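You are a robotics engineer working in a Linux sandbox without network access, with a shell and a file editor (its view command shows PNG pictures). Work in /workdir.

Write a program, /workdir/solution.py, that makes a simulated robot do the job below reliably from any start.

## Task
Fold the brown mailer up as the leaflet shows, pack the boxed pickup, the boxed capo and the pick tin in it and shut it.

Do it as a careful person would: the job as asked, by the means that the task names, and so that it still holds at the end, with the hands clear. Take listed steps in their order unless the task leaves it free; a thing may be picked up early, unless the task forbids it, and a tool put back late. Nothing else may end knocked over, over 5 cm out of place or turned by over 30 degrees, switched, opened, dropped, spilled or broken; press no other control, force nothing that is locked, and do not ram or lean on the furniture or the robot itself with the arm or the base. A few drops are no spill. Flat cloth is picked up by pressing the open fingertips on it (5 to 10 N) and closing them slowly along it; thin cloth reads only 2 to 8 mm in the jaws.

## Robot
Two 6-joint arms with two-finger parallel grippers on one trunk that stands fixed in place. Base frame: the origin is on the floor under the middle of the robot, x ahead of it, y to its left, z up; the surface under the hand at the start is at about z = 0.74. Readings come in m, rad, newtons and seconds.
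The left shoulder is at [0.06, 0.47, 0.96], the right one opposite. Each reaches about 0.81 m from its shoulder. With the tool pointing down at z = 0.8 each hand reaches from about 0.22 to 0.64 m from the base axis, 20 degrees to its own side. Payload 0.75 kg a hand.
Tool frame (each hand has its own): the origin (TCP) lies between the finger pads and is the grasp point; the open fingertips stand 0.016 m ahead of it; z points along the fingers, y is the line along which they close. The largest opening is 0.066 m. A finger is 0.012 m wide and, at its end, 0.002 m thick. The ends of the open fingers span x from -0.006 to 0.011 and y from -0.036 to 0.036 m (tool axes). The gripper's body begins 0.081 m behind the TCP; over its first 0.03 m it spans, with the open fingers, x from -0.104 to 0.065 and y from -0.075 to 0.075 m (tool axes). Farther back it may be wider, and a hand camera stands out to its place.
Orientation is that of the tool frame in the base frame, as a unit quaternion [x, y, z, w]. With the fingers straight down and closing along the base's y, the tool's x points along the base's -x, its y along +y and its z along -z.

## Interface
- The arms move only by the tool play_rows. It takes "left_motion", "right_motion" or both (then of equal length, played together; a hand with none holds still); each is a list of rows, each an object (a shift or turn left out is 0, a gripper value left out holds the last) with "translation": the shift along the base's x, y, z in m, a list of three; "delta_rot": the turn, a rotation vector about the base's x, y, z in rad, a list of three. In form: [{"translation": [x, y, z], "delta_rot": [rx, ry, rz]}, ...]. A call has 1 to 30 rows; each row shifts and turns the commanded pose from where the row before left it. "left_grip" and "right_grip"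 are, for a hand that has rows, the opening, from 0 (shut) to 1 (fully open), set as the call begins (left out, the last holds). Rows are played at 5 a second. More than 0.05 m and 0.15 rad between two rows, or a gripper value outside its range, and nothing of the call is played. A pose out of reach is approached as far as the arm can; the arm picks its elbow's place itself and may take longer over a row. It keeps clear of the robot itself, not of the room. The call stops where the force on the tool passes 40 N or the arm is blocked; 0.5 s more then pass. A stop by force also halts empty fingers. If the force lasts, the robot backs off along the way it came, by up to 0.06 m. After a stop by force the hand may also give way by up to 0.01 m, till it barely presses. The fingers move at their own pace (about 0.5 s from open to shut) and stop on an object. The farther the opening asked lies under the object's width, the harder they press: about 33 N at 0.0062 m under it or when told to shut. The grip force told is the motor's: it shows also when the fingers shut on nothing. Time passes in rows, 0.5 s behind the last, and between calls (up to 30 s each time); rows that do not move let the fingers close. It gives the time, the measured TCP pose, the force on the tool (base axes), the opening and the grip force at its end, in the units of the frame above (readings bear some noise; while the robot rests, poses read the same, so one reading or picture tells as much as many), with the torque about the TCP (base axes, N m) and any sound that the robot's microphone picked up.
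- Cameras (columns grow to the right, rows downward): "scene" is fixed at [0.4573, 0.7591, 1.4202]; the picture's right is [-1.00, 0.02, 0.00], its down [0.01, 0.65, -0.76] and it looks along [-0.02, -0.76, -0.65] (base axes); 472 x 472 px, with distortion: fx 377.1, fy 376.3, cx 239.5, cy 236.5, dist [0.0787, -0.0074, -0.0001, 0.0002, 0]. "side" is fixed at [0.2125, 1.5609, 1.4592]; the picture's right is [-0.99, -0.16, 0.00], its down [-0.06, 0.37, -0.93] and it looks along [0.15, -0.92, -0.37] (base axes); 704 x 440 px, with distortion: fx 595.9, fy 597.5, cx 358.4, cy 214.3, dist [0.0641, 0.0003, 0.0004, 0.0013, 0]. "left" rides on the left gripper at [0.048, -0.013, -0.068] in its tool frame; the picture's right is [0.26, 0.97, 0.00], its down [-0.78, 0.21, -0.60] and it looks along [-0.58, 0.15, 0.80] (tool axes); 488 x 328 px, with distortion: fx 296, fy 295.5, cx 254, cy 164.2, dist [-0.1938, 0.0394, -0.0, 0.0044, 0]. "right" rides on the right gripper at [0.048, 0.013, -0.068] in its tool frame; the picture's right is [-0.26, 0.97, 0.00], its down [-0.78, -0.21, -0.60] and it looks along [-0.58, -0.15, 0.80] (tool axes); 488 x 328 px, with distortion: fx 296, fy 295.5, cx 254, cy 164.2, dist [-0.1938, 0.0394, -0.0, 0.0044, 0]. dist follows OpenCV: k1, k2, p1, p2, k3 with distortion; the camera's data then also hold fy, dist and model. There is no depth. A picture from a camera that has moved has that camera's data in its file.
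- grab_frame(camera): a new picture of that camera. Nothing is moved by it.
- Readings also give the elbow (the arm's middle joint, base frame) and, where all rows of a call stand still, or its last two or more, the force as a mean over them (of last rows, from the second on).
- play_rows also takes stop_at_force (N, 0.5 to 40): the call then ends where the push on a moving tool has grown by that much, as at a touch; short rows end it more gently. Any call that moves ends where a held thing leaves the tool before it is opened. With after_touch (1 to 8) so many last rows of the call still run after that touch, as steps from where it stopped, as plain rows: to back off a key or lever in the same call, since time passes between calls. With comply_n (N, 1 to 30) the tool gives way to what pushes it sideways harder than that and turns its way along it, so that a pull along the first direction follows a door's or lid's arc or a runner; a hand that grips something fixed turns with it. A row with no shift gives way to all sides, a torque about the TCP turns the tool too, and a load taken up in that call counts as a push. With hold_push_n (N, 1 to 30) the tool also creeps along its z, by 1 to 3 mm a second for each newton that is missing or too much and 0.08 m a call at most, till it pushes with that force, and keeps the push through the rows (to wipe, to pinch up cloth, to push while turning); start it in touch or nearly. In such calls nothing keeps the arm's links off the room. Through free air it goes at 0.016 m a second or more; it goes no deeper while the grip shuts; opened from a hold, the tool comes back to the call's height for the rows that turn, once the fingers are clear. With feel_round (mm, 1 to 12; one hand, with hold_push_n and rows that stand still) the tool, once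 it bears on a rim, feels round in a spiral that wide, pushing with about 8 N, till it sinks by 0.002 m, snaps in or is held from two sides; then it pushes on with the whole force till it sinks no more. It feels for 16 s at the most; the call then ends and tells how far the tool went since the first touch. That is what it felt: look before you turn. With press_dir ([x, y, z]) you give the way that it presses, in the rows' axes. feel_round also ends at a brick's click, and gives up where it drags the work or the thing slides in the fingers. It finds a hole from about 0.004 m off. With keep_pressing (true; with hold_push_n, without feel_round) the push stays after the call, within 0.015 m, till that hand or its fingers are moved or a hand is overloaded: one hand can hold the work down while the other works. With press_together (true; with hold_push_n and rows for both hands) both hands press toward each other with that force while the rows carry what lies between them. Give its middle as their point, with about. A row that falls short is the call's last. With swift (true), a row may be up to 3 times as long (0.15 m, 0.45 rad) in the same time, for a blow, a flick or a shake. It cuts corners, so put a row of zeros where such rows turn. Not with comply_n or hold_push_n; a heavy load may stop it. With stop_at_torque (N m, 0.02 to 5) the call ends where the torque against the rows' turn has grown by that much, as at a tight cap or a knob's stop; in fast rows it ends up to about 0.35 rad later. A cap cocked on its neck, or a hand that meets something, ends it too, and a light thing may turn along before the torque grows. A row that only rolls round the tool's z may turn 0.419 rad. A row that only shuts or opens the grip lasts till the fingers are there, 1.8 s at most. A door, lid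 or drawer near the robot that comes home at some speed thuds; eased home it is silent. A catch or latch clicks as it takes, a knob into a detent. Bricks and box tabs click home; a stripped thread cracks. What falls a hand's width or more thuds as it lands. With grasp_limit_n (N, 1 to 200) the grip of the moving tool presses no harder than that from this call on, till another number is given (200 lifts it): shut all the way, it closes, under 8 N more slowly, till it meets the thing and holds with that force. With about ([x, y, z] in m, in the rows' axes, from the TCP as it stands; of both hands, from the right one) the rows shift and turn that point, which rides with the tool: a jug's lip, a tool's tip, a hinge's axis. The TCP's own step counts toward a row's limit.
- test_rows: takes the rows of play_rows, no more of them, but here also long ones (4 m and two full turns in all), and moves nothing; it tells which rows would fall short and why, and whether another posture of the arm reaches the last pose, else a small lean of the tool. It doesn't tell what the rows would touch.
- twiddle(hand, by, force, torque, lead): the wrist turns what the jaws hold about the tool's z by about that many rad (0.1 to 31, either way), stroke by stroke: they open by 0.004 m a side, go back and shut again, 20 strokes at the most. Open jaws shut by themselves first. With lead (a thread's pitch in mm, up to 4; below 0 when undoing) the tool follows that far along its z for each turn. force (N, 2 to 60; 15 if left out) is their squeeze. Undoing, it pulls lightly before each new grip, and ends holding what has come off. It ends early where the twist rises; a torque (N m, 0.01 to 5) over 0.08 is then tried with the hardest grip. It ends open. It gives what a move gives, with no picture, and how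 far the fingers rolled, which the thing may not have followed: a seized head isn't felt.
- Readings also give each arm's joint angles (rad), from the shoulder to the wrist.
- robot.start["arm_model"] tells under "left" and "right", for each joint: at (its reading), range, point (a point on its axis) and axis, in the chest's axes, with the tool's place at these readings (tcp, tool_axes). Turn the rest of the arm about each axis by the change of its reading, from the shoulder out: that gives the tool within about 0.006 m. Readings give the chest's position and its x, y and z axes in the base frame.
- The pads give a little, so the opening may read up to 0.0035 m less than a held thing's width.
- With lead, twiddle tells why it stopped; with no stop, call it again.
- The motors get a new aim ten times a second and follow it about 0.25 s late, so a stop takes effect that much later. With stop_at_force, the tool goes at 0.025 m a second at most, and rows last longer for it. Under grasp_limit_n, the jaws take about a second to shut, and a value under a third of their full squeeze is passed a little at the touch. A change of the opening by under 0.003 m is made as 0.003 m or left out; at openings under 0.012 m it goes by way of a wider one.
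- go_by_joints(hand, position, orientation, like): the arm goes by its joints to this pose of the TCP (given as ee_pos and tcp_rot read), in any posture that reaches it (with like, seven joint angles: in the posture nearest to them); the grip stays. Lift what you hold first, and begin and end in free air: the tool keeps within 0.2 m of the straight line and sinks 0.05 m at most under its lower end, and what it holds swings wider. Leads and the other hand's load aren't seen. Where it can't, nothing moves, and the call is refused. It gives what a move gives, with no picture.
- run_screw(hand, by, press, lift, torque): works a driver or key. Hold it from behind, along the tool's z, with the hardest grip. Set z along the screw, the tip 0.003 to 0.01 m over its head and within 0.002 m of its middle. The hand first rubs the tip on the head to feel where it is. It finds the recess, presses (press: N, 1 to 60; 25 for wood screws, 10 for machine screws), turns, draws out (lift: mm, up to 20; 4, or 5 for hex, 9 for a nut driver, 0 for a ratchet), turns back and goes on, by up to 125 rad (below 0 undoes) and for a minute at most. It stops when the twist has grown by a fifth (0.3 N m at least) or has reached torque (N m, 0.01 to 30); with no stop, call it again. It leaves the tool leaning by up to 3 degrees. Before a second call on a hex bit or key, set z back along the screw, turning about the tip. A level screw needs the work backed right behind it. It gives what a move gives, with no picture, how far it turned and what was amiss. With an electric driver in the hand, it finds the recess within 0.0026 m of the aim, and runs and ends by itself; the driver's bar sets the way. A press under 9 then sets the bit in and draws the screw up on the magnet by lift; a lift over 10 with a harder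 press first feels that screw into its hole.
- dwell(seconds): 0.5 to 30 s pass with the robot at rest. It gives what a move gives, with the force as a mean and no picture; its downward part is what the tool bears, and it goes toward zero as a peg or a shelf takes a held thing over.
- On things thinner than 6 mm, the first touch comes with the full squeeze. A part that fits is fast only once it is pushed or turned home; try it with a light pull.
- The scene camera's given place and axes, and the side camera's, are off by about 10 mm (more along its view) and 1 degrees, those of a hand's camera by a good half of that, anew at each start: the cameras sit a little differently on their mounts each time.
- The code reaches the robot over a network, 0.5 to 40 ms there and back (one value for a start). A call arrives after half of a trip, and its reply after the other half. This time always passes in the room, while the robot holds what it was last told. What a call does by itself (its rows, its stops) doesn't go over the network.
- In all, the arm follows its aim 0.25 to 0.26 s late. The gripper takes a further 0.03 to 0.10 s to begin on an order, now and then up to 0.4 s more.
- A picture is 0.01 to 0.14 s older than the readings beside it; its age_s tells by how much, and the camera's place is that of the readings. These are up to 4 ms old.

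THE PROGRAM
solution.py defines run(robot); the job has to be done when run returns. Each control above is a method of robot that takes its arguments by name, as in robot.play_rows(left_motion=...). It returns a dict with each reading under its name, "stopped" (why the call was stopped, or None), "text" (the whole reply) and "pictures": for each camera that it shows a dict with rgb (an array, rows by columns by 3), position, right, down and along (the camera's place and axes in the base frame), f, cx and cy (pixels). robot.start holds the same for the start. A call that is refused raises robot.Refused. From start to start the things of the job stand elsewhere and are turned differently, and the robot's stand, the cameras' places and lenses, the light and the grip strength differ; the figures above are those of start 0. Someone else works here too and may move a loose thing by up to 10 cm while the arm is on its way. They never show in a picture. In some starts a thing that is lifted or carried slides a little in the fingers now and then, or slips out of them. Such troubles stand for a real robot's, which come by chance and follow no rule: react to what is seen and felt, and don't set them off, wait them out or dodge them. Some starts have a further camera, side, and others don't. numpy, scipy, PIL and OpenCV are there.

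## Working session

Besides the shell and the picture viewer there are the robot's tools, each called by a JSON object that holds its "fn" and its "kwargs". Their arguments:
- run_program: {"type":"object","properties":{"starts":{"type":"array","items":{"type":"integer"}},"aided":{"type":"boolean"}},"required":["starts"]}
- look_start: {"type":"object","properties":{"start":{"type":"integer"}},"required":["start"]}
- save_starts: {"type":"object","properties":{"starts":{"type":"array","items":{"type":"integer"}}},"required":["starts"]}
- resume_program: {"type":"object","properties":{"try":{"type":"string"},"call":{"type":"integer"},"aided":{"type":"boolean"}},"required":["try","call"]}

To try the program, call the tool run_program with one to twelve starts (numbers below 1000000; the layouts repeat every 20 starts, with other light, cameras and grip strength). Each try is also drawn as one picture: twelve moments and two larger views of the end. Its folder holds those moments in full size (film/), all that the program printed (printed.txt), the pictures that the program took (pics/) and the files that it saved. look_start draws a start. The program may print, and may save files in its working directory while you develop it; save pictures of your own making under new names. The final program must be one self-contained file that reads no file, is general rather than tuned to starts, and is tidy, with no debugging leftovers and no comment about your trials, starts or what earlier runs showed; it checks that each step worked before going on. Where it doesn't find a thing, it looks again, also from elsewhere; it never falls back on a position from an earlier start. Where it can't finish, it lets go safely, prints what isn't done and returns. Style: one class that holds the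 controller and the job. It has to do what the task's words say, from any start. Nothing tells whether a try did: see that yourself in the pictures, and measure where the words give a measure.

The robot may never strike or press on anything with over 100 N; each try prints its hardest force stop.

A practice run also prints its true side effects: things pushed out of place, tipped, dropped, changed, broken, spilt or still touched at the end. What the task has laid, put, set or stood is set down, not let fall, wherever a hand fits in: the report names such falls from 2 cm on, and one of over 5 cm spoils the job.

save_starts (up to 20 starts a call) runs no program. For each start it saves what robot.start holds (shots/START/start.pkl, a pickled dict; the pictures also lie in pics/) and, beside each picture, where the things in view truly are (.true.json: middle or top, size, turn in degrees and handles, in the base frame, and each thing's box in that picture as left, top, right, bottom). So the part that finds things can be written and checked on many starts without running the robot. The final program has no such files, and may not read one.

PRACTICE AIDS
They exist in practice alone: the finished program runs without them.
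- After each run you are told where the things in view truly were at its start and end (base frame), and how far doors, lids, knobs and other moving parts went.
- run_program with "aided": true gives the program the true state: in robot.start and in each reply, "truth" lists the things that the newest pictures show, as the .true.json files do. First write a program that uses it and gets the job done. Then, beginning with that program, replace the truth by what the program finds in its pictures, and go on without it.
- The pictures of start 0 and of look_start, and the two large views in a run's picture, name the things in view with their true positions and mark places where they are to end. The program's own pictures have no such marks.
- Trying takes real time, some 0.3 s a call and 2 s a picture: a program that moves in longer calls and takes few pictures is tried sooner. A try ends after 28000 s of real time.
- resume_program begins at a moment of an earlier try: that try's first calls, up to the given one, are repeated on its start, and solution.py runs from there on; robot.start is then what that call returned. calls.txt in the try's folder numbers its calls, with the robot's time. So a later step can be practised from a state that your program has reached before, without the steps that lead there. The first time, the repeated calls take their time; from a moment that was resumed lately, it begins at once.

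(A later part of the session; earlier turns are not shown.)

```bash
cd /workdir; for s in 133 107; do echo == $s; grep -v "look [lr]1 .* d[89]\.\|d1[0-9]\." runs/067_start$s/out.txt | cut -c1-170; done
```

```text
== 133
CAL [-5.  -0.1 -0.6] shakes [1 0 0 1 0 1 0 1] agree 0.99 ['197:1.00', '198:1.00']
    left [-0.9  0.1 -0.   2.2  0.4 -0.2 -1.2  1.1 12.4 -0.3  0.1 -0. ]
    right [ 0.3 -0.2  0.2 -1.2  1.5 -1.1 -0.9  5.4  5.7 -0.2  0.4  0.1]
63 look l1 179:0.99 e[-0.8  0.9 -0.2] d1.1 
87 look l1 127:1.00 e[-0.6  1.6  0.2] d1.1 
111 look l1 171:0.99 e[-0.4  0.3 -0.1] d1.1 
121 look l1 166:1.00 e[-0.2 -1.3  0.1] d7.9 
CAL [-1.9  1.6 -0.1] shakes [1 0 0 0 1 1 0 1 1 1 1 1 1 1] agree 0.97 ['197:1.00', '200:1.00']
    left [-0.4  0.   0.1  2.1  0.5 -0.1 -1.5  1.2 12.  -0.3  0.2 -0. ]
    right [ 0.3  0.2 -0.3 -1.2  1.6 -1.5 -0.5  5.4  5.7 -0.2  0.1  0.1]
CHECK 0 177 t=292 [296. 188. -92.] 
188 look l1 148:1.00 e[-0.7 -0.6  0.1] d1.3 
    6:3/44/2 13:14/44/2 20:20/38/2 28:29/38/2 33:10/21/0
225 caught: box[ 2. -0. -0.] LBE=10 w65.9 e[ 0. -3. -1.]
229 up: box[ 2. -0. -0.] LBE=59 w36.3 e[-5. -2. -2.]
231 top: box[ 2. -0. -0.] LBE=150 w35.9 e[-3. -1. -0.]
234 free: box[ 2. -0. -0.] LBE=91 w35.9 e[-2. -4. -2.]
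238 look l1 163:1.00 e[0.1 1.1 0.4] d1.2 LBE=91(91)~12
242 look l2 132:0.95 e[-0.2  0.8  0.4] d0.9 LBE=91(91)~1
CHECK 1 245 t=397 [294. 182. -92.] LBE=91
257 look r1 177:0.97 e[-1.7  0.2  0.2] d1.2 
    6:6/58/2 13:14/55/2 20:21/51/3 28:34/44/3 33:37/45/3
291 caught: box[-1.  3.  2.] RBE=15 w65.5 e[-2. -1. -1.]
295 up: box[-1.  3.  2.] RBE=62 w35.9 e[ 3.  3. -1.]
297 top: box[-1.  3.  2.] RBE=152 w35.5 e[2. 2. 2.]
300 free: box[-1.  3.  2.] RBE=92 w35.5 e[-1. -0.  1.]
305 look r1 150:0.96 e[-1.7  1.9  0. ] d1.3 RBE=92(92)~1
CHECK 2 308 t=499 [294. 183. -90.] RBE=92 LBE=91
319 look l1 169:0.99 e[-0.6 -0.2  0. ] d1.1 
    6:0/55/2 13:4/52/2 20:7/52/2 28:-0/21/0
351 caught: box[ 2.  1. -0.]  w65.9 e[-2. -3. -1.]
    6:0/50/2 13:4/47/2 20:8/48/4 28:13/47/3 36:22/47/2 38:25/21/2
387 caught: box[ 3.  2. -1.] LI=2 LT=9 w65.9 e[ 0. -2. -1.]
    6:12/45/1 13:22/26/4 16:23/24/2
419 caught: box[ 3.  2. -1.]  w65.9 e[-1. -1. -2.]
    6:13/40/3 13:21/26/4 16:24/23/2
452 caught: box[ 3.  3. -1.]  w65.9 e[-0. -2. -0.]
    6:12/44/2 13:20/34/2 18:24/22/3
483 caught: box[ 3.  3. -1.]  w65.5 e[ 0. -1.  0.]
Trouble in creasing the left side wall: the edge did not come up.
TROUBLE 483 the edge did not come up ['left_hook', 'fold_up', 'fold_flat', 'catch_edge']
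486 trouble: box[ 3.  3. -1.]  w65.5 e[ 0. -1.  0.] w0.0 e[ 6.  2. -1.]
498 look l1 132:0.99 e[ 0.7 -0.  -0.2] d1.3 LT=12(10)~2
509 look l1 171:1.00 e[ 0.1  0.6 -0.3] d1.1 
515 up: box[ 2. -0.  0.] LO=12 LI=16 LT=47 w35.9 e[-4. -0. -1.]
517 top: box[ 2. -0.  0.] LO=-0 LT=156 w35.9 e[-2.  0.  0.]
520 free: box[ 2. -0.  0.] LI=5 LT=92 w35.5 e[ 0. -3. -3.]
524 look l1 164:1.00 e[-0.4  1.7 -0.1] d1.1 LT=97(92)~5
528 look l2 158:0.99 e[-0.3  1.5 -0.2] d0.8 LT=97(92)~0
CHECK 3 531 t=779 [293. 176. -91.] RBE=92 LBE=90 LI=5 LT=92
543 look r1 169:0.94 e[-0.1 -0.4 -0.4] d1.4 
    6:-0/63/2 13:2/63/1 20:4/63/1 28:8/63/2 36:11/64/2 38:-0/20/0
579 caught: box[-0.  0.  0.]  w65.9 e[ 0. -1. -5.]
    6:-0/59/4 13:4/55/3 20:8/52/3 28:14/52/3 36:21/52/2 38:25/21/1
619 caught: box[-1.  1.  0.] RT=9 RI=6 w65.9 e[ 1. -1. -5.]
    6:10/46/4 13:22/27/2 16:24/22/4
651 caught: box[-1.  1.  0.]  w65.5 e[-0. -1. -4.]
    6:12/45/2 13:23/25/3 18:23/24/2
688 caught: box[-2.  2.  0.]  w65.9 e[ 1.  1. -5.]
    6:9/49/2 13:16/38/2 20:23/27/1 23:26/20/2
722 caught: box[-2.  2.  1.]  w65.9 e[-0.  1. -6.]
Trouble in creasing the right side wall: the edge did not come up.
TROUBLE 722 the edge did not come up ['right_hook', 'fold_up', 'fold_flat', 'catch_edge']
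725 trouble: box[-2.  2.  1.]  w0.0 e[-2. -1. -0.] w65.9 e[-0.  1. -6.]
738 look l1 133:0.97 e[-0.7  0.6  0.5] d1.2 LT=102(92)~2 RT=19(11)~1
751 look r1 127:0.98 e[ 0.3 -0.7  0.3] d1.1 LT=102(92)~5 RT=18(11)~1
757 up: box[-6.  3.  2.] RO=12 RT=40 RI=23 w36.3 e[ 3.  5. -6.]
759 top: box[-6.  3.  2.] RO=-0 RT=155 RI=21 w35.9 e[ 1.  5. -3.]
762 free: box[-6.  3.  2.] RT=91 RI=10 w35.9 e[-1.  3. -5.]
766 look r1 180:0.99 e[-0.6 -2.7 -0.5] d1.1 LT=102(91)~5 RT=101(91)~1
CHECK 4 769 t=1070 [300. 182. -90.] RT=91 RBE=92 RI=10 LBE=90 LI=5 LT=91
776 pinch: box[ 0. -0. -1.] LBE=95 w1.9 e[-1. -1. -1.]
779 back up: box[  2. -15.   3.] B=20 w2.6 e[-3. 11. 10.]
788 look l1 201:0.99 e[0.8 1.7 0. ] d1.3 F=5(0)~1 B=7(5)~1 LT=99(91)~3 RT=101(91)~2
Trouble in creasing the back wall: the back panel stands at 7 degrees.
TROUBLE 788 the back panel stands at 7 degrees ['back_wall', 'expect']
791 trouble: box[ 2. -1. -0.] tilt5 B=5 LBE=91 w65.9 e[-1. -1.  0.] w65.9 e[ 1. -0. -4.]
803 look l1 163:1.00 e[0.2 0.7 0.3] d1.4 F=4(0)~1 B=5(5)~1 RT=101(91)~5
808 pinch: box[ 1. -0. -0.] tilt5  w1.9 e[-1. -1.  1.]
816 look r1 182:0.97 e[ 0.2 -2.3 -0. ] d1.3 F=0(0)~1 RT=102(91)~3
824 LOST left 1 [0.8 2.3 0. ]
828 look l1 268:0.81 e[ 0.4  0.6 -0.4] d1.4 RT=100(91)~1
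835 pinch: box[ 1. -0.  0.] tilt5 LBE=94 w1.9 e[-1. -2. -0.]
838 back up: box[-0. -2.  1.] B=72 w1.9 e[-1. -2.  1.]
847 look l1 213:0.99 e[-0.   0.2 -0.1] d1.4 F=-0(0)~1 B=32(33)~1 RT=100(91)~2
Trouble in creasing the back wall: the back panel stands at 32 degrees.
TROUBLE 847 the back panel stands at 32 degrees ['back_wall', 'expect']
850 trouble: box[0. 0. 0.] B=33 LBE=91 w65.9 e[ 1. -2. -0.] w65.9 e[ 3.  0. -3.]
862 look l1 155:0.99 e[ 0.   0.4 -0.1] d1.4 F=-1(0)~1 B=33(33)~1 RT=99(91)~1
869 pinch: box[0. 0. 0.] LBE=93 w1.9 e[-0. -3.  1.]
872 back up: box[-1.  3.  3.] B=78 w1.9 e[-2. -5. -1.]
881 look l1 232:0.96 e[-0.9  0.8  0.4] d1.3 F=-0(0)~1 B=37(37)~1
CHECK 5 882 t=1243 [294. 190. -95.] B=37 RT=91 RBE=92 RI=10 LBE=91 LI=5 LT=91
889 pinch: box[-0. -1.  1.] B=37 w1.9 e[-1. -4. -2.]
898 look r1 118:0.93 e[-1.8 -0.8 -0.4] d1.6 RT=99(91)~1
904 under: box[-2.  3. -1.] tilt6  w55.9 e[12. -5. -1.]
917 up: box[1. 6. 2.]  w35.5 e[ 3. -1. -6.]
919 top: box[1. 6. 2.]  w35.5 e[ 3. -0. -6.]
922 free: box[1. 6. 2.]  w35.5 e[ 2. -1. -6.]
926 look r1 115:0.97 e[-0.7 -1.2 -0.1] d2.0 F=0(0)~1 F=15(1)~7 LFE=-12(0)~5 RFE=-10(1)~4 RT=102(91)~2
930 look r2 136:0.99 e[-0.  -1.3 -0. ] d1.3 F=-0(0)~0 F=7(1)~3 LFE=-11(0)~4 RFE=-7(1)~3 RT=103(91)~1
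Trouble in folding the front wall: the front panel stands at 7 degrees.
TROUBLE 930 the front panel stands at 7 degrees ['front_wall', 'expect']
933 trouble: box[-0.  1.  0.]  w0.0 e[-2.  1. -0.] w65.9 e[ 2.  0. -1.]
946 look l1 155:0.95 e[-0.6  1.4 -0.1] d1.6 F=-1(0)~1 B=36(36)~1 LFE=-11(0)~5 RT=101(91)~1
951 pinch: box[-2. -1.  0.]  w1.9 e[-2.  1. -1.]
958 look r1 122:0.97 e[-0.4 -2.3 -0. ] d1.6 LFE=-11(0)~5 RT=100(91)~1
963 under: box[-2.  1. -1.] tilt8  w55.9 e[12. -4. -1.]
976 up: box[ 6. 10.  6.] F=23 w36.3 e[ 18. -13. -14.]
978 top: box[12. 29. 16.] F=47 w36.3 e[ 23. -13. -10.]
Trouble in folding the front wall: the arm was stopped: stopped in row 5 (right hand): the force on the tool passed its limit at 40 N (the readings are from after the sto
TROUBLE 980 the arm was stopped: stopped in row 5 (right hand): the force on the tool passed its limit at 40 N (the readings are from after the stop); the commanded pose 
983 trouble: box[13. 30. 17.] tilt1 F=38 w0.0 e[0. 0. 0.] w35.9 e[0. 0. 0.]
996 look l1 181:0.88 e[-0.2  0.2 -0. ] d1.4 F=0(0)~1 F=24(25)~5 B=36(36)~2 LFE=-9(0)~4 RT=100(91)~1
1000 look l2 128:0.96 e[-0.1  0.8  0. ] d1.0 F=0(0)~0 F=25(25)~1 B=37(36)~2 LFE=-9(0)~4 RT=101(91)~1
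1005 pinch: box[-2. -1. -0.] F=25 w1.9 e[-2.  0. -3.]
1012 look r1 116:1.00 e[-1.9 -0.1 -0.7] d1.8 RT=100(91)~1
1016 under: box[3. 0. 1.]  w55.5 e[ 8. -3. -1.]
1028 up: box[3. 1. 1.] F=40 w37.0 e[ 4. -4. -9.]
1030 top: box[12. 27. 15.] F=47 w37.4 e[ 27. -14.  -9.]
Trouble in folding the front wall: the arm was stopped: stopped in row 5 (right hand): the force on the tool passed its limit at 40 N (the readings are from after the sto
TROUBLE 1032 the arm was stopped: stopped in row 5 (right hand): the force on the tool passed its limit at 40 N (the readings are from after the stop); the commanded pose
1035 trouble: box[13. 29. 17.] tilt1 F=43 w0.0 e[0. 0. 0.] w36.6 e[0. 0. 0.]
== 107
CAL [-4.  -2.7  0.2] shakes [1 0 1 1 1 1 0 1] agree 0.96 ['200:1.00', '200:1.00']
    left [ 0.9 -0.7  0.5 -3.   0.7  6.  -4.4 -2.1 -7.2 -0.2 -0.3  0.2]
    right [-1.  -0.1  0.2  0.9  2.3 -2.6 -2.7 -1.5 -6.6  0.   0.  -0.3]
61 look l1 155:1.00 e[-0.  -0.2 -0.3] d1.2 
83 look l1 208:1.00 e[-1.1 -1.3 -0.6] d1.3 
105 look l1 165:0.98 e[-0.7 -0.  -0.2] d1.2 
127 look l1 139:1.00 e[ 0.3  0.7 -0.5] d1.1 
CAL [-5.2 -0.5  0.1] shakes [1 1 1 1 1 1 0 2 1 1 1 1 1 0] agree 0.96 ['200:1.00', '200:1.00']
    left [ 1.1 -0.9  0.7 -3.2  1.   6.1 -4.5 -2.  -7.3 -0.2 -0.3  0.2]
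    right [-0.8 -0.3  0.5  0.9  2.  -2.6 -2.3 -1.5 -6.5  0.  -0.2 -0.3]
CHECK 0 194 t=316 [295. 191. -92.] 
205 look l1 153:0.99 e[ 0.9 -0.5  0.1] d1.1 
    6:4/48/1 13:12/42/2 20:20/42/2 23:5/22/0
235 caught: box[ 1. -1. -0.] LBE=5 w66.0 e[-0. -2. -0.]
    6:13/36/3 13:23/33/2 20:30/28/3 23:44/22/1
266 caught: box[ 0.  0. -0.] LBE=19 w66.0 e[-1. -2. -0.]
    6:31/27/3 13:39/22/2
298 caught: box[ 0.  1. -1.]  w65.8 e[-1. -2. -2.]
    6:16/32/3 13:41/20/4
328 caught: box[ 0.  1. -1.]  w66.0 e[-0. -1. -2.]
    6:33/31/2 13:50/20/0
357 caught: box[-1.  2. -1.] LBE=24 w65.5 e[-0. -2. -2.]
Trouble in folding the left back ear: the edge did not come up.
TROUBLE 357 the edge did not come up ['left_back_ear', 'fold_up', 'fold_flat', 'catch_edge']
360 trouble: box[-1.  2. -1.]  w65.5 e[-0. -2. -2.] w0.0 e[ 6. -2. -1.]
372 look l1 96:0.92 e[4.4 1.1 0.4] d1.6 LBE=16(24)~4
376 look l2 97:0.91 e[2.5 0.3 0.5] d1.2 LBE=24(24)~1
387 look l1 150:0.95 e[-0.8 -2.5 -0.1] d1.3 
Trouble in folding the left back ear: the arm was stopped: stopped in row 4 (left hand): the force on the tool passed its limit at 40 N (the readings are from after the s
TROUBLE 390 the arm was stopped: stopped in row 4 (left hand): the force on the tool passed its limit at 40 N (the readings are from after the stop); the commanded pose i
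393 trouble: box[-3.  1.  0.] LBE=16 w35.2 e[0. 0. 0.] w0.0 e[0. 0. 0.]
405 look l1 231:0.96 e[-1.5 -2.1  0. ] d1.3 LBE=17(17)~1
416 look l1 174:0.99 e[-0.8 -0.7  0.3] d1.2 
421 up: box[-1. -0. -0.] LBE=60 w36.3 e[-3.  0. -2.]
423 top: box[-1. -0. -0.] LBE=158 w36.2 e[-2.  1. -1.]
426 free: box[ 0. -0. -0.] LBE=96 w36.0 e[ 0. -1. -2.]
430 look l1 121:1.00 e[-0.5 -0.4  0.3] d1.6 LBE=96(96)~1
CHECK 1 433 t=630 [288. 182. -94.] LBE=96
444 look r1 143:0.94 e[ 0.2 -0.6 -0.1] d1.3 
    6:5/53/3 13:13/46/2 20:29/42/2 28:29/42/3 33:45/33/3
482 caught: box[-2.  1.  1.] RBE=20 w65.8 e[ 2. -2. -6.]
486 up: box[-2.  1.  1.] RBE=57 w36.0 e[ 4.  2. -6.]
488 top: box[-2.  1.  1.] RBE=161 w35.8 e[ 3.  2. -4.]
491 free: box[-2.  1.  1.] RBE=98 w35.8 e[ 2. -1. -5.]
495 look r1 123:1.00 e[ 0.9 -0.8  0. ] d1.3 RBE=91(98)~12
499 look r2 116:1.00 e[ 0.2 -0.7  0.1] d1.0 RBE=93(98)~1
CHECK 2 502 t=742 [291. 182. -93.] LBE=96 RBE=98
513 look l1 142:1.00 e[-0.1  0.1  0.5] d1.2 
    6:0/54/3 13:4/53/2 20:7/53/3 26:-0/19/0
542 caught: box[ 2. -1. -1.]  w66.0 e[ 1. -2. -2.]
    6:0/51/3 13:4/51/2 20:7/51/2 28:12/51/3 36:17/51/2 43:24/40/2 50:20/22/2
587 caught: box[ 3.  0. -1.] LT=10 LI=20 w66.0 e[ 1. -0. -1.]
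592 up: box[ 3.  0. -1.] LO=11 LT=24 LI=43 w36.4 e[-2.  1. -2.]
594 top: box[ 3.  0. -1.] LO=-0 LT=26 LI=149 w36.2 e[ 1.  1. -1.]
597 free: box[ 3.  0. -1.] LT=12 LI=89 w36.0 e[ 1.  1. -2.]
601 look l1 135:0.84 e[ 0.2 -0.7 -0. ] d1.2 LT=96(12)~0
605 look l2 129:0.98 e[ 0.2 -1.  -0.3] d0.8 LT=94(12)~0
609 look l3 186:0.99 e[-0.1 -1.3 -0.3] d0.7 LT=85(12)~0
613 look l4 171:0.77 e[ 0.1  0.9 -0.4] d0.6 LT=95(12)~0
617 LOST left 5 [-0.1 -0.9  0.4]
617 look l1 173:0.95 e[-0.9  7.5 -1.1] d1.2 LT=100(12)~0
CHECK 3 620 t=897 [290. 188. -94.] LBE=96 RBE=98 LT=12 LI=89
631 look r1 153:0.99 e[ 0.7  0.8 -0.6] d1.2 LT=100(12)~5
    6:-0/58/2 13:3/58/2 20:5/58/2 28:9/58/2 36:13/59/3 43:24/58/2 50:34/58/1
669 caught: box[ 1. -1.  1.] RI=2 RT=10 w66.0 e[ 3. -1. -5.]
674 up: box[-1.  0.  1.] RI=16 RT=45 RO=12 w36.3 e[ 5.  3. -5.]
676 top: box[-1.  0.  1.] RI=19 RT=156 RO=-0 w36.2 e[ 3.  4. -2.]
679 free: box[-1.  0.  1.] RI=8 RT=91 w36.0 e[ 3. -1. -4.]
683 look r1 190:0.98 e[1.5 0.5 0.1] d1.2 LT=100(12)~5 RT=99(91)~1
CHECK 4 686 t=995 [295. 182. -93.] LBE=96 RI=8 RBE=98 RT=91 LT=12 LI=88
693 pinch: box[ 2. -2. -0.] LBE=100 w1.9 e[ 1. -0. -2.]
696 back up: box[ 16. -16.  11.] B=2 LBE=93 w2.4 e[-2.  9.  4.]
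705 look l1 117:0.88 e[ 2.5  2.1 -1. ] d2.2 F=0(0)~1 B=3(-0)~2 LT=100(12)~5
Trouble in creasing the back wall: the back panel stands at 3 degrees.
TROUBLE 705 the back panel stands at 3 degrees ['back_wall', 'expect']
708 trouble: box[ 2. -3.  1.] B=-0 LBE=96 w66.0 e[ 1.  2. -1.] w66.0 e[ 4. -3. -4.]
720 look l1 179:0.77 e[-0.8  6.3  0.1] d1.1 LT=100(12)~1
725 pinch: box[ 1. -0. -0.] LBE=100 w1.9 e[ 0.  1. -3.]
732 look r1 193:0.85 e[ 3.  -0.5 -0.1] d1.3 LT=103(12)~1 RT=101(91)~1
740 look l1 205:0.91 e[4.1 0.9 0.2] d1.4 LT=100(12)~2 RT=99(91)~2
747 pinch: box[ 2. -4. -0.] LBE=98 w1.9 e[ 2. -0. -2.]
750 back up: box[ 14. -20.  10.] B=1 LBE=92 w1.9 e[-2. 10.  5.]
760 look l1 162:0.95 e[ 0.9  1.4 -0.4] d1.5 F=-1(0)~1 B=1(-0)~2 LT=97(12)~1 RT=99(91)~4
Trouble in creasing the back wall: the back panel stands at 1 degrees.
TROUBLE 760 the back panel stands at 1 degrees ['back_wall', 'expect']
763 trouble: box[ 1. -1.  0.] B=-0 LBE=96 w66.0 e[ 2.  1. -1.] w66.0 e[ 4. -3. -3.]
776 look l1 138:0.99 e[-0.2  0.3 -0.6] d1.2 LT=95(12)~0 RT=97(91)~1
783 pinch: box[ 1.  0. -0.]  w1.9 e[ 1. -1. -2.]
786 back up: box[ 13. -16.   9.] B=4 LBE=92 w2.2 e[-1. 10.  5.]
795 look l1 223:0.94 e[ 0.9  1.1 -0.1] d1.6 F=0(0)~1 B=1(-0)~2 LT=98(12)~1 RT=97(91)~2
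Trouble in creasing the back wall: the back panel stands at 1 degrees.
TROUBLE 795 the back panel stands at 1 degrees ['back_wall', 'expect']
798 trouble: box[ 1. -1.  0.] B=-0 LBE=95 w66.0 e[ 2. -0. -2.] w66.0 e[ 4. -3. -8.]
```

```bash
cd /workdir; grep -n "agent.*python3.13" tmp/top.log | tail -1; awk '/^[0-9][0-9]:/{t=$1} /agent.*python3.13/{l=t} END{print l}' tmp/top.log; ls -la --time-style=full-iso runs/067*/out.txt | cut -c30-; for s in 104 209 211; do echo == $s; grep -v "look \|^CAL\|^    [lr]" runs/067_start$s/out.txt | grep -v "^Trouble\| trouble:\| free:" | cut -c1-130; done; echo; head -22 runs/067_start202/out.txt | cut -c1-150
```

```text
333:11606 agent     20   0   19596  16104   8780 S   5.0   0.4   0:04.54 python3.13
17:37:33
 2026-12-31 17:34:05.962173155 +0000 runs/067_start104/out.txt
 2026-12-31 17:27:39.198156842 +0000 runs/067_start107/out.txt
 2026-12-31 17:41:13.666191195 +0000 runs/067_start133/out.txt
 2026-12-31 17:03:38.718096085 +0000 runs/067_start202/out.txt
 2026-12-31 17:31:15.506165965 +0000 runs/067_start209/out.txt
 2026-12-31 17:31:16.606166012 +0000 runs/067_start211/out.txt
== 104
CHECK 0 208 t=329 [299. 191. -95.] 
    6:5/45/2 13:14/43/2 20:24/39/2 28:31/39/2 33:38/33/2
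255 caught: box[ 2. -1. -0.] LBE=15 w66.0 e[-0. -1. -1.]
259 up: box[ 2. -1. -0.] LBE=60 w36.3 e[-2. -0. -2.]
261 top: box[ 2. -1. -0.] LBE=148 w36.0 e[-2.  1.  0.]
CHECK 1 271 t=428 [297. 187. -94.] LBE=90
    6:5/43/3 13:19/39/2 20:22/39/3 28:35/37/2 33:44/30/3
321 caught: box[-1.  1.  1.] RBE=20 w65.7 e[-1. -0.  2.]
325 up: box[-1.  1.  1.] RBE=58 w35.7 e[ 3.  3. -1.]
327 top: box[-1.  1.  1.] RBE=146 w35.7 e[0. 3. 4.]
CHECK 2 337 t=534 [301. 189. -93.] LBE=90 RBE=89
    6:1/54/2 13:3/54/2 20:6/54/3 28:10/54/3 30:-0/19/0
382 caught: box[ 3.  1. -1.]  w66.0 e[ 1. -2. -1.]
    6:1/48/2 13:4/48/2 20:7/48/3 28:12/49/2 36:19/48/2 43:25/39/3 50:20/21/2
429 caught: box[ 4.  2. -2.] LT=10 LI=19 w65.4 e[ 1. -2. -0.]
434 up: box[ 4.  2. -2.] LO=10 LT=24 LI=43 w36.0 e[-3.  0. -1.]
436 top: box[ 4.  2. -2.] LO=-0 LI=148 w35.7 e[-1.  1. -0.]
443 LOST left 1 [ 2.1 -3.7 -1.7]
CHECK 3 450 t=676 [296. 188. -95.] LBE=90 LT=12 LI=88 RBE=88
    6:0/56/2 13:4/54/2 20:6/54/2 28:11/54/2 36:-0/19/0
496 caught: box[0. 2. 1.]  w66.0 e[-0. -0.  3.]
    6:0/50/3 13:4/46/2 20:7/47/3 28:14/46/3 36:21/46/2 38:23/21/1
532 caught: box[-1.  2.  1.] RT=8 w66.0 e[-0. -0.  2.]
    6:12/42/3 13:17/36/4 20:22/33/2 26:23/21/1
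568 caught: box[-2.  2.  1.]  w65.7 e[-1. -2.  1.]
    6:11/43/2 13:16/40/2 20:18/39/2 26:23/20/1
603 caught: box[-3.  2.  1.]  w66.0 e[-1. -2.  1.]
    6:13/39/3 13:17/35/2 20:20/31/2 23:23/21/2
635 caught: box[-3.  2.  1.]  w65.7 e[ 0. -3.  0.]
TROUBLE 635 the edge did not come up ['right_hook', 'fold_up', 'fold_flat', 'catch_edge']
669 up: box[-1.  1.  1.] RI=15 RO=12 RT=48 w36.0 e[3. 1. 1.]
671 top: box[-1.  1.  1.] RO=-0 RT=157 w36.0 e[0. 1. 2.]
CHECK 4 681 t=948 [302. 191. -93.] LBE=90 LT=12 RI=4 LI=88 RT=92 RBE=88
688 pinch: box[1. 0. 0.] LBE=93 w1.9 e[ 1. -1. -1.]
691 back up: box[-1. -2.  1.] B=73 w1.9 e[-2. -1.  0.]
CHECK 5 701 t=984 [302. 192. -93.] B=34 LBE=90 LT=12 RI=4 LI=87 RT=92 RBE=88
708 pinch: box[ 0. -0.  0.] B=34 LBE=92 w1.9 e[ 0. -2. -0.]
721 under: box[ 2.  1. -0.] tilt7  w55.8 e[-2. -0.  1.]
734 up: box[4. 3. 2.] LBE=90 w36.0 e[-3. -1.  1.]
736 top: box[4. 3. 2.]  w36.0 e[-2.  1.  0.]
TROUBLE 748 the front panel stands at -1 degrees ['front_wall', 'expect']
772 pinch: box[-1. -1.  0.] LBE=92 w1.9 e[-1.  1. -1.]
784 under: box[-0.  2. -1.] tilt6  w56.1 e[-2. -0.  1.]
798 up: box[3. 4. 2.] LBE=90 w36.3 e[-2.  0.  0.]
800 top: box[3. 3. 2.]  w36.3 e[-2. -0.  0.]
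TROUBLE 811 the front panel stands at 0 degrees ['front_wall', 'expect']
836 pinch: box[ 1. -1. -0.] LBE=92 w1.9 e[ 0. -1.  0.]
848 under: box[-1. -1. -1.] tilt7  w56.1 e[-2. -0.  0.]
862 up: box[2. 4. 4.]  w36.0 e[-2. -0. -0.]
864 top: box[2. 4. 4.]  w36.0 e[-3. -1. -1.]
TROUBLE 876 the front panel stands at 0 degrees ['front_wall', 'expect']
== 209
CHECK 0 154 t=249 [302. 190. -97.] 
    6:7/47/2 13:15/41/2 20:23/38/3 28:9/21/0
198 caught: box[ 0.  0. -0.] LBE=9 w66.0 e[ 1. -2. -1.]
202 up: box[ 0.  0. -0.] LBE=62 w36.2 e[-3.  1.  0.]
204 top: box[ 0.  0. -0.] LBE=148 w35.9 e[-1. -0.  2.]
CHECK 1 214 t=345 [303. 184. -97.] LBE=89
    6:9/49/3 13:14/49/2 20:24/46/2 28:34/40/2 33:39/40/3
262 caught: box[ 0. -1.  2.] RBE=15 w66.0 e[ 2. -0. -1.]
266 up: box[ 0. -1.  2.] RBE=60 w36.2 e[ 4.  3. -0.]
268 top: box[ 0. -1.  2.] RBE=151 w35.9 e[1. 2. 2.]
CHECK 2 279 t=454 [301. 187. -96.] LBE=89 RBE=92
    6:1/53/3 13:3/52/2 20:6/53/2 28:9/53/3 36:15/53/2 43:23/52/2 50:45/22/2
336 caught: box[ 2.  0. -1.] LT=21 LI=4 w66.0 e[-0. -2.  1.]
341 up: box[ 3.  0. -1.] LO=10 LT=49 LI=16 w36.4 e[-4. -1.  0.]
343 top: box[ 3.  0. -1.] LO=-0 LT=154 LI=14 w36.1 e[-1. -0.  2.]
CHECK 3 353 t=554 [301. 178. -97.] LBE=89 RBE=92 LT=91 LI=6
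    6:0/56/2 13:3/54/2 20:6/54/3 28:9/54/2 36:-0/20/0
403 caught: box[ 0. -0.  0.]  w65.8 e[-0.  0. -1.]
    6:0/48/2 13:4/48/3 20:8/48/3 28:12/48/3 36:15/48/3 40:27/21/1
438 caught: box[-2.  1.  1.] RI=3 RT=10 w66.0 e[ 1. -2. -0.]
    6:12/45/2 13:15/42/2 20:19/41/1 23:26/21/2
471 caught: box[-2.  1.  1.]  w66.0 e[ 2. -0. -0.]
    6:14/41/2 13:18/33/3 20:27/22/1
506 caught: box[-3.  0.  1.]  w65.9 e[ 2.  0. -2.]
    6:13/39/3 13:19/32/2 20:26/23/1
538 caught: box[-3.  0.  1.]  w66.0 e[ 1. -1. -2.]
TROUBLE 538 the edge did not come up ['right_hook', 'fold_up', 'fold_flat', 'catch_edge']
573 up: box[-0.  1.  1.] RO=9 RI=16 RT=53 w36.4 e[ 3.  1. -0.]
575 top: box[-0.  1.  1.] RO=-0 RT=156 w36.1 e[3. 1. 1.]
CHECK 4 585 t=833 [306. 187. -96.] LBE=89 RBE=92 LT=91 LI=6 RI=6 RT=92
592 pinch: box[-0. -1.  1.] LBE=87 w2.0 e[-1. -4. -0.]
595 back up: box[-4. -9.  1.] B=66 LBE=89 w2.2 e[-3. -0.  3.]
TROUBLE 604 the back panel stands at 31 degrees ['back_wall', 'expect']
628 pinch: box[-0. -2.  0.]  w2.0 e[-1. -3. -1.]
631 back up: box[-1. -1.  2.] B=78 w2.0 e[-2. -3. -1.]
CHECK 5 641 t=930 [303. 189. -97.] B=37 LBE=88 RBE=92 LT=91 LI=6 RI=6 RT=92
648 pinch: box[ 1. -1.  0.] B=37 w2.0 e[ 0. -4. -1.]
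663 under: box[-1.  4. -0.] tilt6  w56.0 e[-1. -1.  0.]
676 up: box[4. 7. 3.]  w36.1 e[-2. -2. -1.]
678 top: box[4. 7. 3.]  w36.1 e[ 0. -2. -0.]
TROUBLE 689 the front panel stands at -1 degrees ['front_wall', 'expect']
711 pinch: box[-4.  1.  0.]  w2.0 e[-3. -0.  0.]
723 under: box[-3.  3.  0.] tilt5  w56.0 e[-0. -1. -0.]
736 up: box[3. 6. 2.]  w36.2 e[ 0. -1. -0.]
738 top: box[3. 6. 2.]  w36.2 e[-0.  0.  1.]
TROUBLE 749 the front panel stands at 2 degrees ['front_wall', 'expect']
771 pinch: box[-2. -1.  1.]  w2.0 e[-2.  2. -1.]
784 under: box[-2.  2.  0.] tilt7  w56.0 e[-1.  1.  0.]
796 up: box[ 5. 11.  5.] tilt1 F=24 w37.1 e[ 14. -10.  -7.]
798 top: box[ 6. 15.  7.] F=5 w36.2 e[-1.  2.  1.]
TROUBLE 809 the front panel stands at 3 degrees ['front_wall', 'expect']
== 211
CHECK 0 151 t=254 [297. 195. -98.] 
    6:7/47/2 13:16/41/2 20:24/41/2 28:8/19/0
194 caught: box[-1.  1. -0.] LBE=8 w66.1 e[-0. -1. -1.]
198 up: box[-1.  1. -0.] LBE=63 w36.2 e[-3.  0.  0.]
200 top: box[-1.  1. -0.] LBE=148 w36.0 e[-2.  1.  2.]
CHECK 1 210 t=350 [298. 192. -98.] LBE=89
    6:3/56/2 13:14/50/3 20:25/46/3 28:31/46/3 33:40/43/1
253 caught: box[1. 1. 0.] RBE=16 w66.1 e[ 1.  1. -1.]
257 up: box[1. 1. 0.] RBE=60 w36.2 e[ 4.  3. -3.]
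259 top: box[1. 1. 0.] RBE=154 w36.0 e[ 3.  3. -0.]
CHECK 2 277 t=458 [297. 191. -97.] RBE=94 LBE=89
    6:1/52/3 13:4/52/2 20:6/52/3 28:9/52/3 30:-0/20/0
319 caught: box[ 2.  2. -0.]  w66.1 e[ 1. -2.  1.]
    6:2/47/3 13:5/47/2 20:8/47/2 28:13/47/3 36:22/47/3 43:30/34/2 50:31/19/2
362 caught: box[ 3.  3. -1.] LT=13 LI=11 w66.1 e[ 0. -1.  2.]
367 up: box[ 3.  3. -1.] LO=11 LT=36 LI=31 w36.2 e[-3.  1.  2.]
369 top: box[ 3.  3. -1.] LO=-0 LT=140 LI=29 w36.0 e[-0.  2.  3.]
CHECK 3 379 t=593 [298. 189. -99.] RBE=94 LBE=89 LT=83 LI=15
    6:0/53/2 13:4/49/3 20:7/49/3 28:12/49/3 30:-0/21/0
426 caught: box[-2. -1. -0.]  w65.8 e[ 3.  1. -1.]
    6:-0/46/3 13:6/39/3 20:9/39/3 28:14/39/3 33:0/19/0
464 caught: box[-5. -0.  1.]  w66.1 e[ 2. -0. -2.]
    6:2/42/3 13:8/39/3 20:9/39/2 28:15/39/2 36:18/39/3 38:18/19/1
501 caught: box[-6. -1.  1.] RT=5 RI=3 w65.8 e[ 2.  1. -2.]
    6:6/39/4 13:12/30/4 20:18/22/2
534 caught: box[-7.  0.  1.]  w65.5 e[ 2. -1. -3.]
    6:8/38/2 13:14/28/3 20:20/21/2
566 caught: box[-7.  0.  1.]  w66.1 e[ 2.  0. -2.]
TROUBLE 566 the edge did not come up ['right_hook', 'fold_up', 'fold_flat', 'catch_edge']
599 up: box[-5.  2.  0.] RO=14 RT=38 RI=20 w36.2 e[ 4.  1. -2.]
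601 top: box[-5.  2.  0.] RO=-0 RT=156 RI=16 w36.0 e[ 2.  1. -0.]
CHECK 4 611 t=876 [306. 208. -97.] RBE=94 LBE=89 RT=92 RI=8 LT=82 LI=15
618 pinch: box[-1. -0. -0.] LBE=94 w1.7 e[-0. -1.  1.]
621 back up: box[-0. -4.  1.] B=72 w2.0 e[-0. -1.  2.]
CHECK 5 631 t=915 [305. 205. -97.] B=33 RBE=94 LBE=90 RT=92 RI=8 LT=82 LI=15
638 pinch: box[1. 1. 0.] B=33 LBE=91 w1.7 e[ 1. -1.  1.]
651 under: box[ 1. -1.  0.] tilt6  w56.0 e[ 4. -5.  1.]
663 up: box[6. 5. 4.]  w36.0 e[-1. -2. -2.]
665 top: box[6. 5. 4.]  w36.0 e[-0. -2. -3.]
TROUBLE 677 the front panel stands at -0 degrees ['front_wall', 'expect']
718 pinch: box[-1. -1.  0.]  w1.7 e[-1. -1. -0.]
731 under: box[-2.  3. -0.] tilt7  w55.7 e[ 6. -6.  2.]
743 up: box[2. 4. 2.]  w35.7 e[-0. -2. -3.]
745 top: box[2. 4. 2.]  w35.7 e[-1. -2. -3.]
TROUBLE 758 the front panel stands at 1 degrees ['front_wall', 'expect']
783 pinch: box[ 2. -0. -0.]  w1.7 e[ 1. -1. -0.]
792 under: box[-2.  1. -1.] tilt7  w55.7 e[ 6. -4.  1.]
804 up: box[5. 9. 5.] F=24 LBE=89 w36.5 e[ 13. -13. -10.]
806 top: box[10. 26. 14.] F=46 w36.2 e[ 18. -14.  -7.]
TROUBLE 808 the arm was stopped: stopped in row 5 (right hand): the force on the tool passed its limit at 40 N (the readings are f

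6 look l1 191:1.00 e[-11.9 -12.8  -2. ] d9.6 
11 look l1 106:0.99 e[-9.  -1.6 -2. ] d8.8 
15 look l1 155:1.00 e[-9.3  0.6 -2.1] d8.4 
19 look l1 178:0.99 e[-8.2  7.7 -1.9] d10.4 
25 look r1 240:1.00 e[-5.6  1.6  1.4] d12.3 
30 look r1 141:0.99 e[-6.1  3.4  1.1] d10.1 
34 look r1 178:0.99 e[ 6.9 -2.8  1.4] d8.4 
38 look r1 151:1.00 e[ 4.9 -1.3  1.3] d9.5 
CAL [-5.8  1.4  0.3] shakes [0 0 0 1 0 1 1 1] agree 0.99 ['200:1.00', '200:1.00']
    left [-0.6 -0.1  0.2  2.2  2.  -3.   0.8 -2.4  8.7 -0.2  0.5 -0.3]
    right [ 1.  -0.2  0.2 -0.6 -0.6  2.5  3.2 -0.8 -9.4 -0.6  0.4  0.2]
55 look l1 124:0.99 e[-0.3  0.4  0.4] d1.1 
70 look l1 148:1.00 e[-0.5  1.8  0.2] d1.1 
85 look l1 136:0.99 e[-0.3  0.9  0.6] d1.1 
100 look l1 157:0.98 e[-0.3  0.9  0. ] d1.2 
116 look l1 182:1.00 e[-0.   1.3 -0.3] d1.2 
131 look l1 141:1.00 e[0.3 1.6 0.6] d1.1 
Trouble in finding the blank: the blank does not slide.
TROUBLE 131 the blank does not slide ['survey', 'lay_out']
134 trouble: box[ 1. -1. -1.]  w65.7 e[-1. -3.  2.] w66.0 e[ 0. -1. -0.]
146 look l1 234:1.00 e[1.8 1.  0.5] d12.1 
150 look l1 211:1.00 e[1.3 1.  0.6] d10.6 
```

```bash
cd /workdir; cat d2/sheet.py; cat d2/lg.py; python3 d2/sheet.py 067_start104 721,734,736,739; cp tmp/a.png tmp/a1.png; python3 d2/sheet.py 067_start133 904,917,963,976,978,983
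```

```text
import sys,pickle,cv2,numpy as np,glob
run=sorted(glob.glob(f'/workdir/runs/{sys.argv[1]}*'))[0]
L=pickle.load(open(run+'/log.pkl','rb'))['log']
P=[(f"{l['n']} {l.get('tag','')}",)+l['pic']+(l['box'],l['n']) for l in L if 'pic' in l]
if len(sys.argv)<3:print([(p[0],p[1][:2]) for p in P]);sys.exit()
N=[int(i) for i in sys.argv[2].split(',')] if ':' not in sys.argv[2] else range(*map(int,sys.argv[2].split(':')))
sel=[p for p in P if p[4] in N]
sys.path.insert(0,'/workdir/dev');from vis0 import proj
out=[];W,H=480,340;span=float(sys.argv[3]) if len(sys.argv)>3 else .55
for tag,c,p,box,_ in sel:
    im=p['rgb'][...,::-1]
    if c in('left','right'):im=cv2.resize(cv2.rotate(im,cv2.ROTATE_180),(W,322));im=np.vstack([im,np.zeros((H-322,W,3),np.uint8)])
    else:
        ce=box[:3,3]/1000+box[:3,1]*.03+[0,0,.06]
        u=proj(p,ce);k=W/(span*p['f']/np.linalg.norm(ce-p['position']))
        im=cv2.warpAffine(im,np.array([[k,0,W/2-k*u[0]],[0,k,H/2-k*u[1]]]),(W,H),flags=cv2.INTER_CUBIC)
    im=(255*(im/255.)**.75).astype(np.uint8);cv2.putText(im,f'{tag} {c}',(4,H-6),0,.55,(0,255,255),2);out.append(im)
n=min(3 if len(out)in(5,6,9) else 4,len(out))
while len(out)%n:out.append(out[0]*0)
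cv2.imwrite('/workdir/tmp/a.png',np.vstack([np.hstack(out[i:i+n]) for i in range(0,len(out),n)]))
import sys;sys.path.insert(0,'/workdir/d2')
from vl import *
P,L=load(sys.argv[1]);a,b=map(int,sys.argv[2:4])
for l in L:
    if a<=l['n']<=b and 'left_ee_pos' in l:
        P.reading=l;P.errors=l['errors'];o=''
        for h in (sys.argv[4:] or HANDS):o+=f" | {h[0]} {apply(inverse(l['box']),P.tip(h)[:3,3])} e{l['box'][:3,:3].T@(P.tip(h)-l['goal'][h])[:3,3]} F{np.round(l[h+'_contact_force'])} w{P.width(h):.1f}"
        print(l['n'],'/'.join(w for w in l['where'][1:] if w not in('move','move_hands','play','call'))[-28:],o,(l['stopped'] or '')[:30])
```

View /workdir/tmp/a.png

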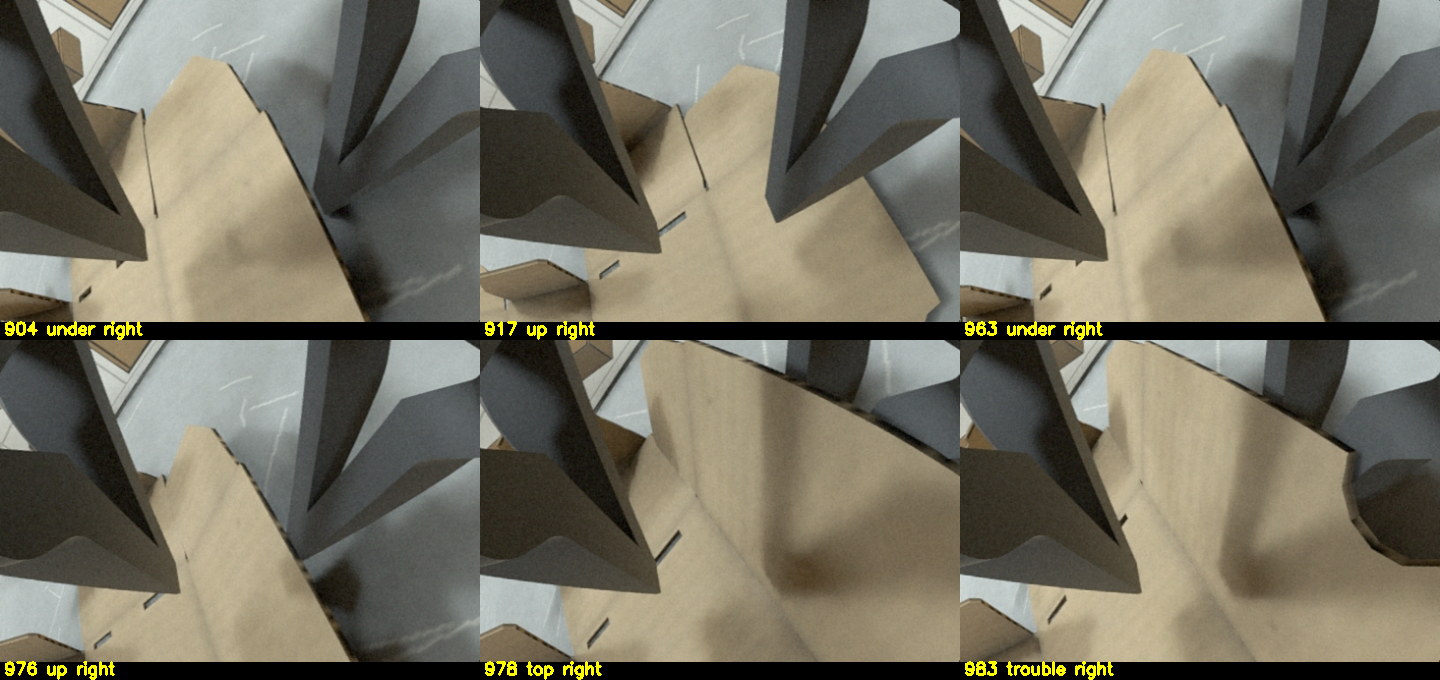

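View /workdir/tmp/a1.png

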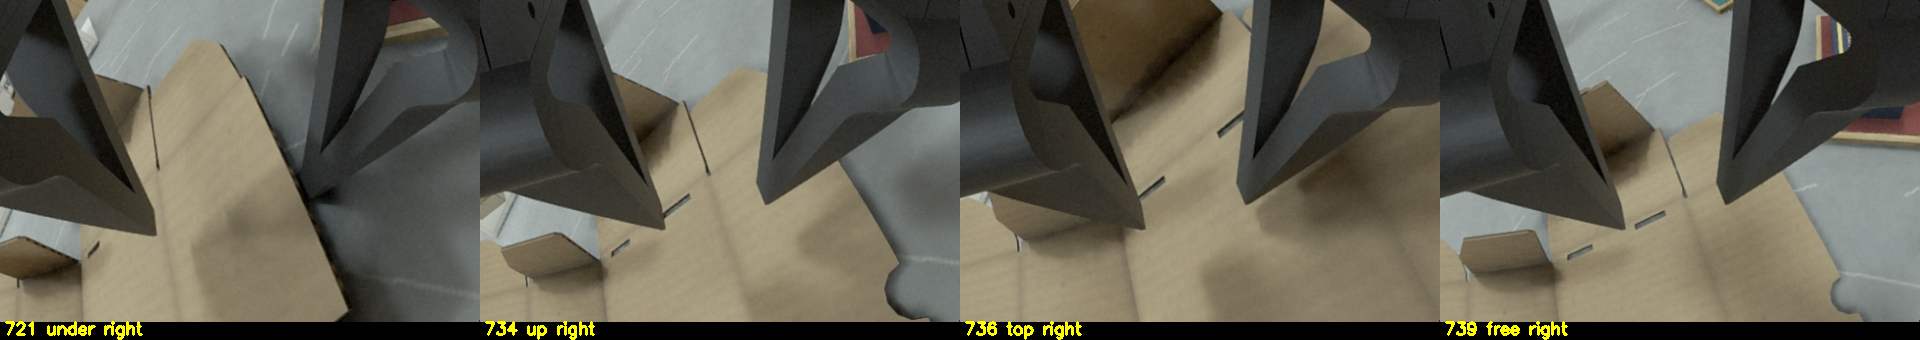

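```bash
cd /workdir; python3 d2/lg.py 067_start104 716 736; python3 d2/lg.py 067_start133 899 917 right
```

```text
717 front_wall/turn  | l [-96.8  58.3  36.5] e[0.3 0.8 0. ] F[ 7. -5. -7.] w1.9 | r [ -85.1 -152.5  156.5] e[-4.3  0.7  1.8] F[ -5. -13.  -1.] w65.7 
718 front_wall/travel  | l [-97.   58.1  36.8] e[0.1 0.5 0.3] F[ 5. -4. -4.] w1.9 | r [  60.1 -136.1  111.5] e[-1.9 -0.7  1.5] F[ 1. -0.  4.] w65.7 
719 front_wall/travel  | l [-97.1  58.   36.8] e[-0.   0.5  0.3] F[ 5. -4. -4.] w1.9 | r [  60.4 -137.1   30.1] e[-1.6 -1.7  3.1] F[-6. -7.  5.] w55.8 
720 front_wall  | l [-97.1  58.1  36.9] e[-0.   0.6  0.4] F[ 5. -4. -4.] w1.9 | r [ 59.7 -99.8  22.6] e[-2.3 -0.1  1.2] F[-9. -9.  4.] w55.8 
722 front_wall/turn  | l [-97.2  53.   36.4] e[-0.1 -0.3  0.7] F[-6.  7.  3.] w1.9 | r [ 59.8 -99.7  22.4] e[-2.2  0.   1.1] F[ -8. -10.   5.] w55.8 
723 front_wall/let_go  | l [-96.8  52.4  35.9] e[ 0.3 -0.9  0.3] F[-6.  6.  2.] w29.8 | r [ 59.7 -99.5  22.5] e[-2.3  0.2  1.2] F[-8. -8.  5.] w55.8 
724 front_wall/let_go  | l [-95.9  63.7  85.7] e[0.1 0.4 1. ] F[-0. -0. -7.] w29.8 | r [ 59.8 -99.3  22.5] e[-2.2  0.5  1.2] F[-8. -8.  4.] w55.8 
725 front_wall/hold/travel  | l [-78.   36.8 109.9] e[-8.  10.8 -0.1] F[-7.  6. -0.] w29.8 | r [ 59.8 -98.5  22.5] e[-2.2  1.2  1.2] F[-5. -5.  3.] w55.8 
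726 front_wall/hold/travel  | l [-68.9  25.6 110.1] e[ 1.1 -0.4  0.1] F[-6.  8.  1.] w29.8 | r [ 59.8 -98.3  22.4] e[-2.2  1.4  1.1] F[-4. -5.  2.] w55.8 
727 front_wall/hold/travel  | l [-70.   25.4  16.7] e[ 0.  -0.6 -0.3] F[ 1. -1.  4.] w0.0 | r [ 59.7 -98.3  22.3] e[-2.3  1.5  1. ] F[-3. -5.  2.] w55.8 
728 front_wall/hold/touch_down  | l [-70.2  25.8   5. ] e[-0.2 -0.2 -0. ] F[-0.  1.  8.] w0.0 | r [ 59.7 -98.3  22.2] e[-2.3  1.5  0.9] F[-3. -4.  3.] w55.8 
729 front_wall/hold/touch_down  | l [-70.1  25.7   4.5] e[-0.1 -0.3  0.8] F[-2.  2. 10.] w0.0 | r [ 59.7 -98.3  22.1] e[-2.3  1.5  0.8] F[-4. -3.  2.] w56.1 
730 front_wall/hold/touch_down  | l [-70.   25.6   4.4] e[-0.  -0.4  2. ] F[-1.  2. 10.] w0.0 | r [ 59.7 -98.4  22. ] e[-2.3  1.4  0.7] F[-3. -3.  2.] w56.1 
731 front_wall/hold  | l [-69.9  25.7   3.4] e[ 0.1 -0.3 -1. ] F[ 1. -3. 20.] w0.0 | r [ 59.9 -98.5  21.8] e[-2.1  1.2  0.5] F[-2. -4.  2.] w56.1 
732 front_wall  | l [-69.5  26.1   3.3] e[ 0.5  0.1 -1.1] F[ 1. -2. 20.] w0.0 | r [  61.3 -107.6   14.2] e[-0.7 -0.5 -0.4] F[ 8.  7. -2.] w35.7 
733 front_wall/push_over  | l [-69.5  26.1   3.4] e[ 0.5  0.1 -1. ] F[ 2. -2. 20.] w0.0 | r [ 59.5 -83.5  50.9] e[-2.5 -0.7  0.5] F[-10. -12.   3.] w36.0 
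735 front_wall/push_over  | l [-69.5  26.1   3.4] e[ 0.5  0.1 -1. ] F[ 1. -3. 18.] w0.0 | r [59.8 -3.5 32. ] e[-2.2  0.8  0.4] F[-15. -18.   4.] w36.0 
899 front_wall/turn  | r [  50.4 -135.2  155.8] e[ 3.2  1.  -4.3] F[-4. -8.  2.] w65.9 
900 front_wall/travel  | r [  64.8 -136.   106.4] e[ 2.8 -0.6 -3.6] F[2. 1. 4.] w65.9 
901 front_wall/travel  | r [  65.6 -135.7  105.1] e[ 3.6 -0.2 -4.9] F[1. 1. 4.] w65.9 
902 front_wall/travel  | r [  65.2 -136.6   21. ] e[ 3.2 -1.1 -6.1] F[-8. -7.  6.] w55.9 
903 front_wall  | r [  74.5 -104.9   20.4] e[12.5 -5.1 -0.9] F[-10. -13.  11.] w55.9 
905 front_wall/turn  | r [  74.3 -104.5   20.6] e[12.3 -4.7 -0.7] F[ -7. -11.   9.] w55.9 
906 front_wall/let_go  | r [  74.3 -103.9   20.7] e[12.3 -4.2 -0.6] F[-7. -9.  8.] w55.9 
907 front_wall/let_go  | r [  74.2 -103.5   20.5] e[12.2 -3.8 -0.8] F[ -5. -10.   7.] w55.9 
908 front_wall/hold/travel  | r [  73.9 -102.6   20.3] e[11.9 -2.9 -1. ] F[-4. -7.  7.] w55.9 
909 front_wall/hold/travel  | r [  73.9 -102.3   20.2] e[11.9 -2.6 -1.1] F[-3. -6.  6.] w55.9 
910 front_wall/hold/travel  | r [  73.9 -102.3   20.3] e[11.9 -2.6 -1.1] F[-3. -6.  7.] w55.9 
911 front_wall/hold/touch_down  | r [  73.9 -102.2   20.2] e[11.9 -2.5 -1.1] F[-2. -5.  6.] w55.9 
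912 front_wall/hold/touch_down  | r [  73.9 -102.2   20.2] e[11.9 -2.5 -1.1] F[-2. -6.  7.] w55.9 
913 front_wall/hold/touch_down  | r [  73.9 -102.1   20.2] e[11.9 -2.4 -1.1] F[-3. -6.  6.] w55.9 
914 front_wall/hold  | r [  73.9 -102.1   20.1] e[11.9 -2.3 -1.2] F[-2. -6.  7.] w55.9 
915 front_wall  | r [  73.2 -107.4   13.6] e[11.2 -0.2 -1. ] F[10. 10. -4.] w35.2 
916 front_wall/push_over  | r [ 65.2 -83.4  44.2] e[ 3.2 -0.6 -6.2] F[ -9. -10.   3.] w35.5 
```

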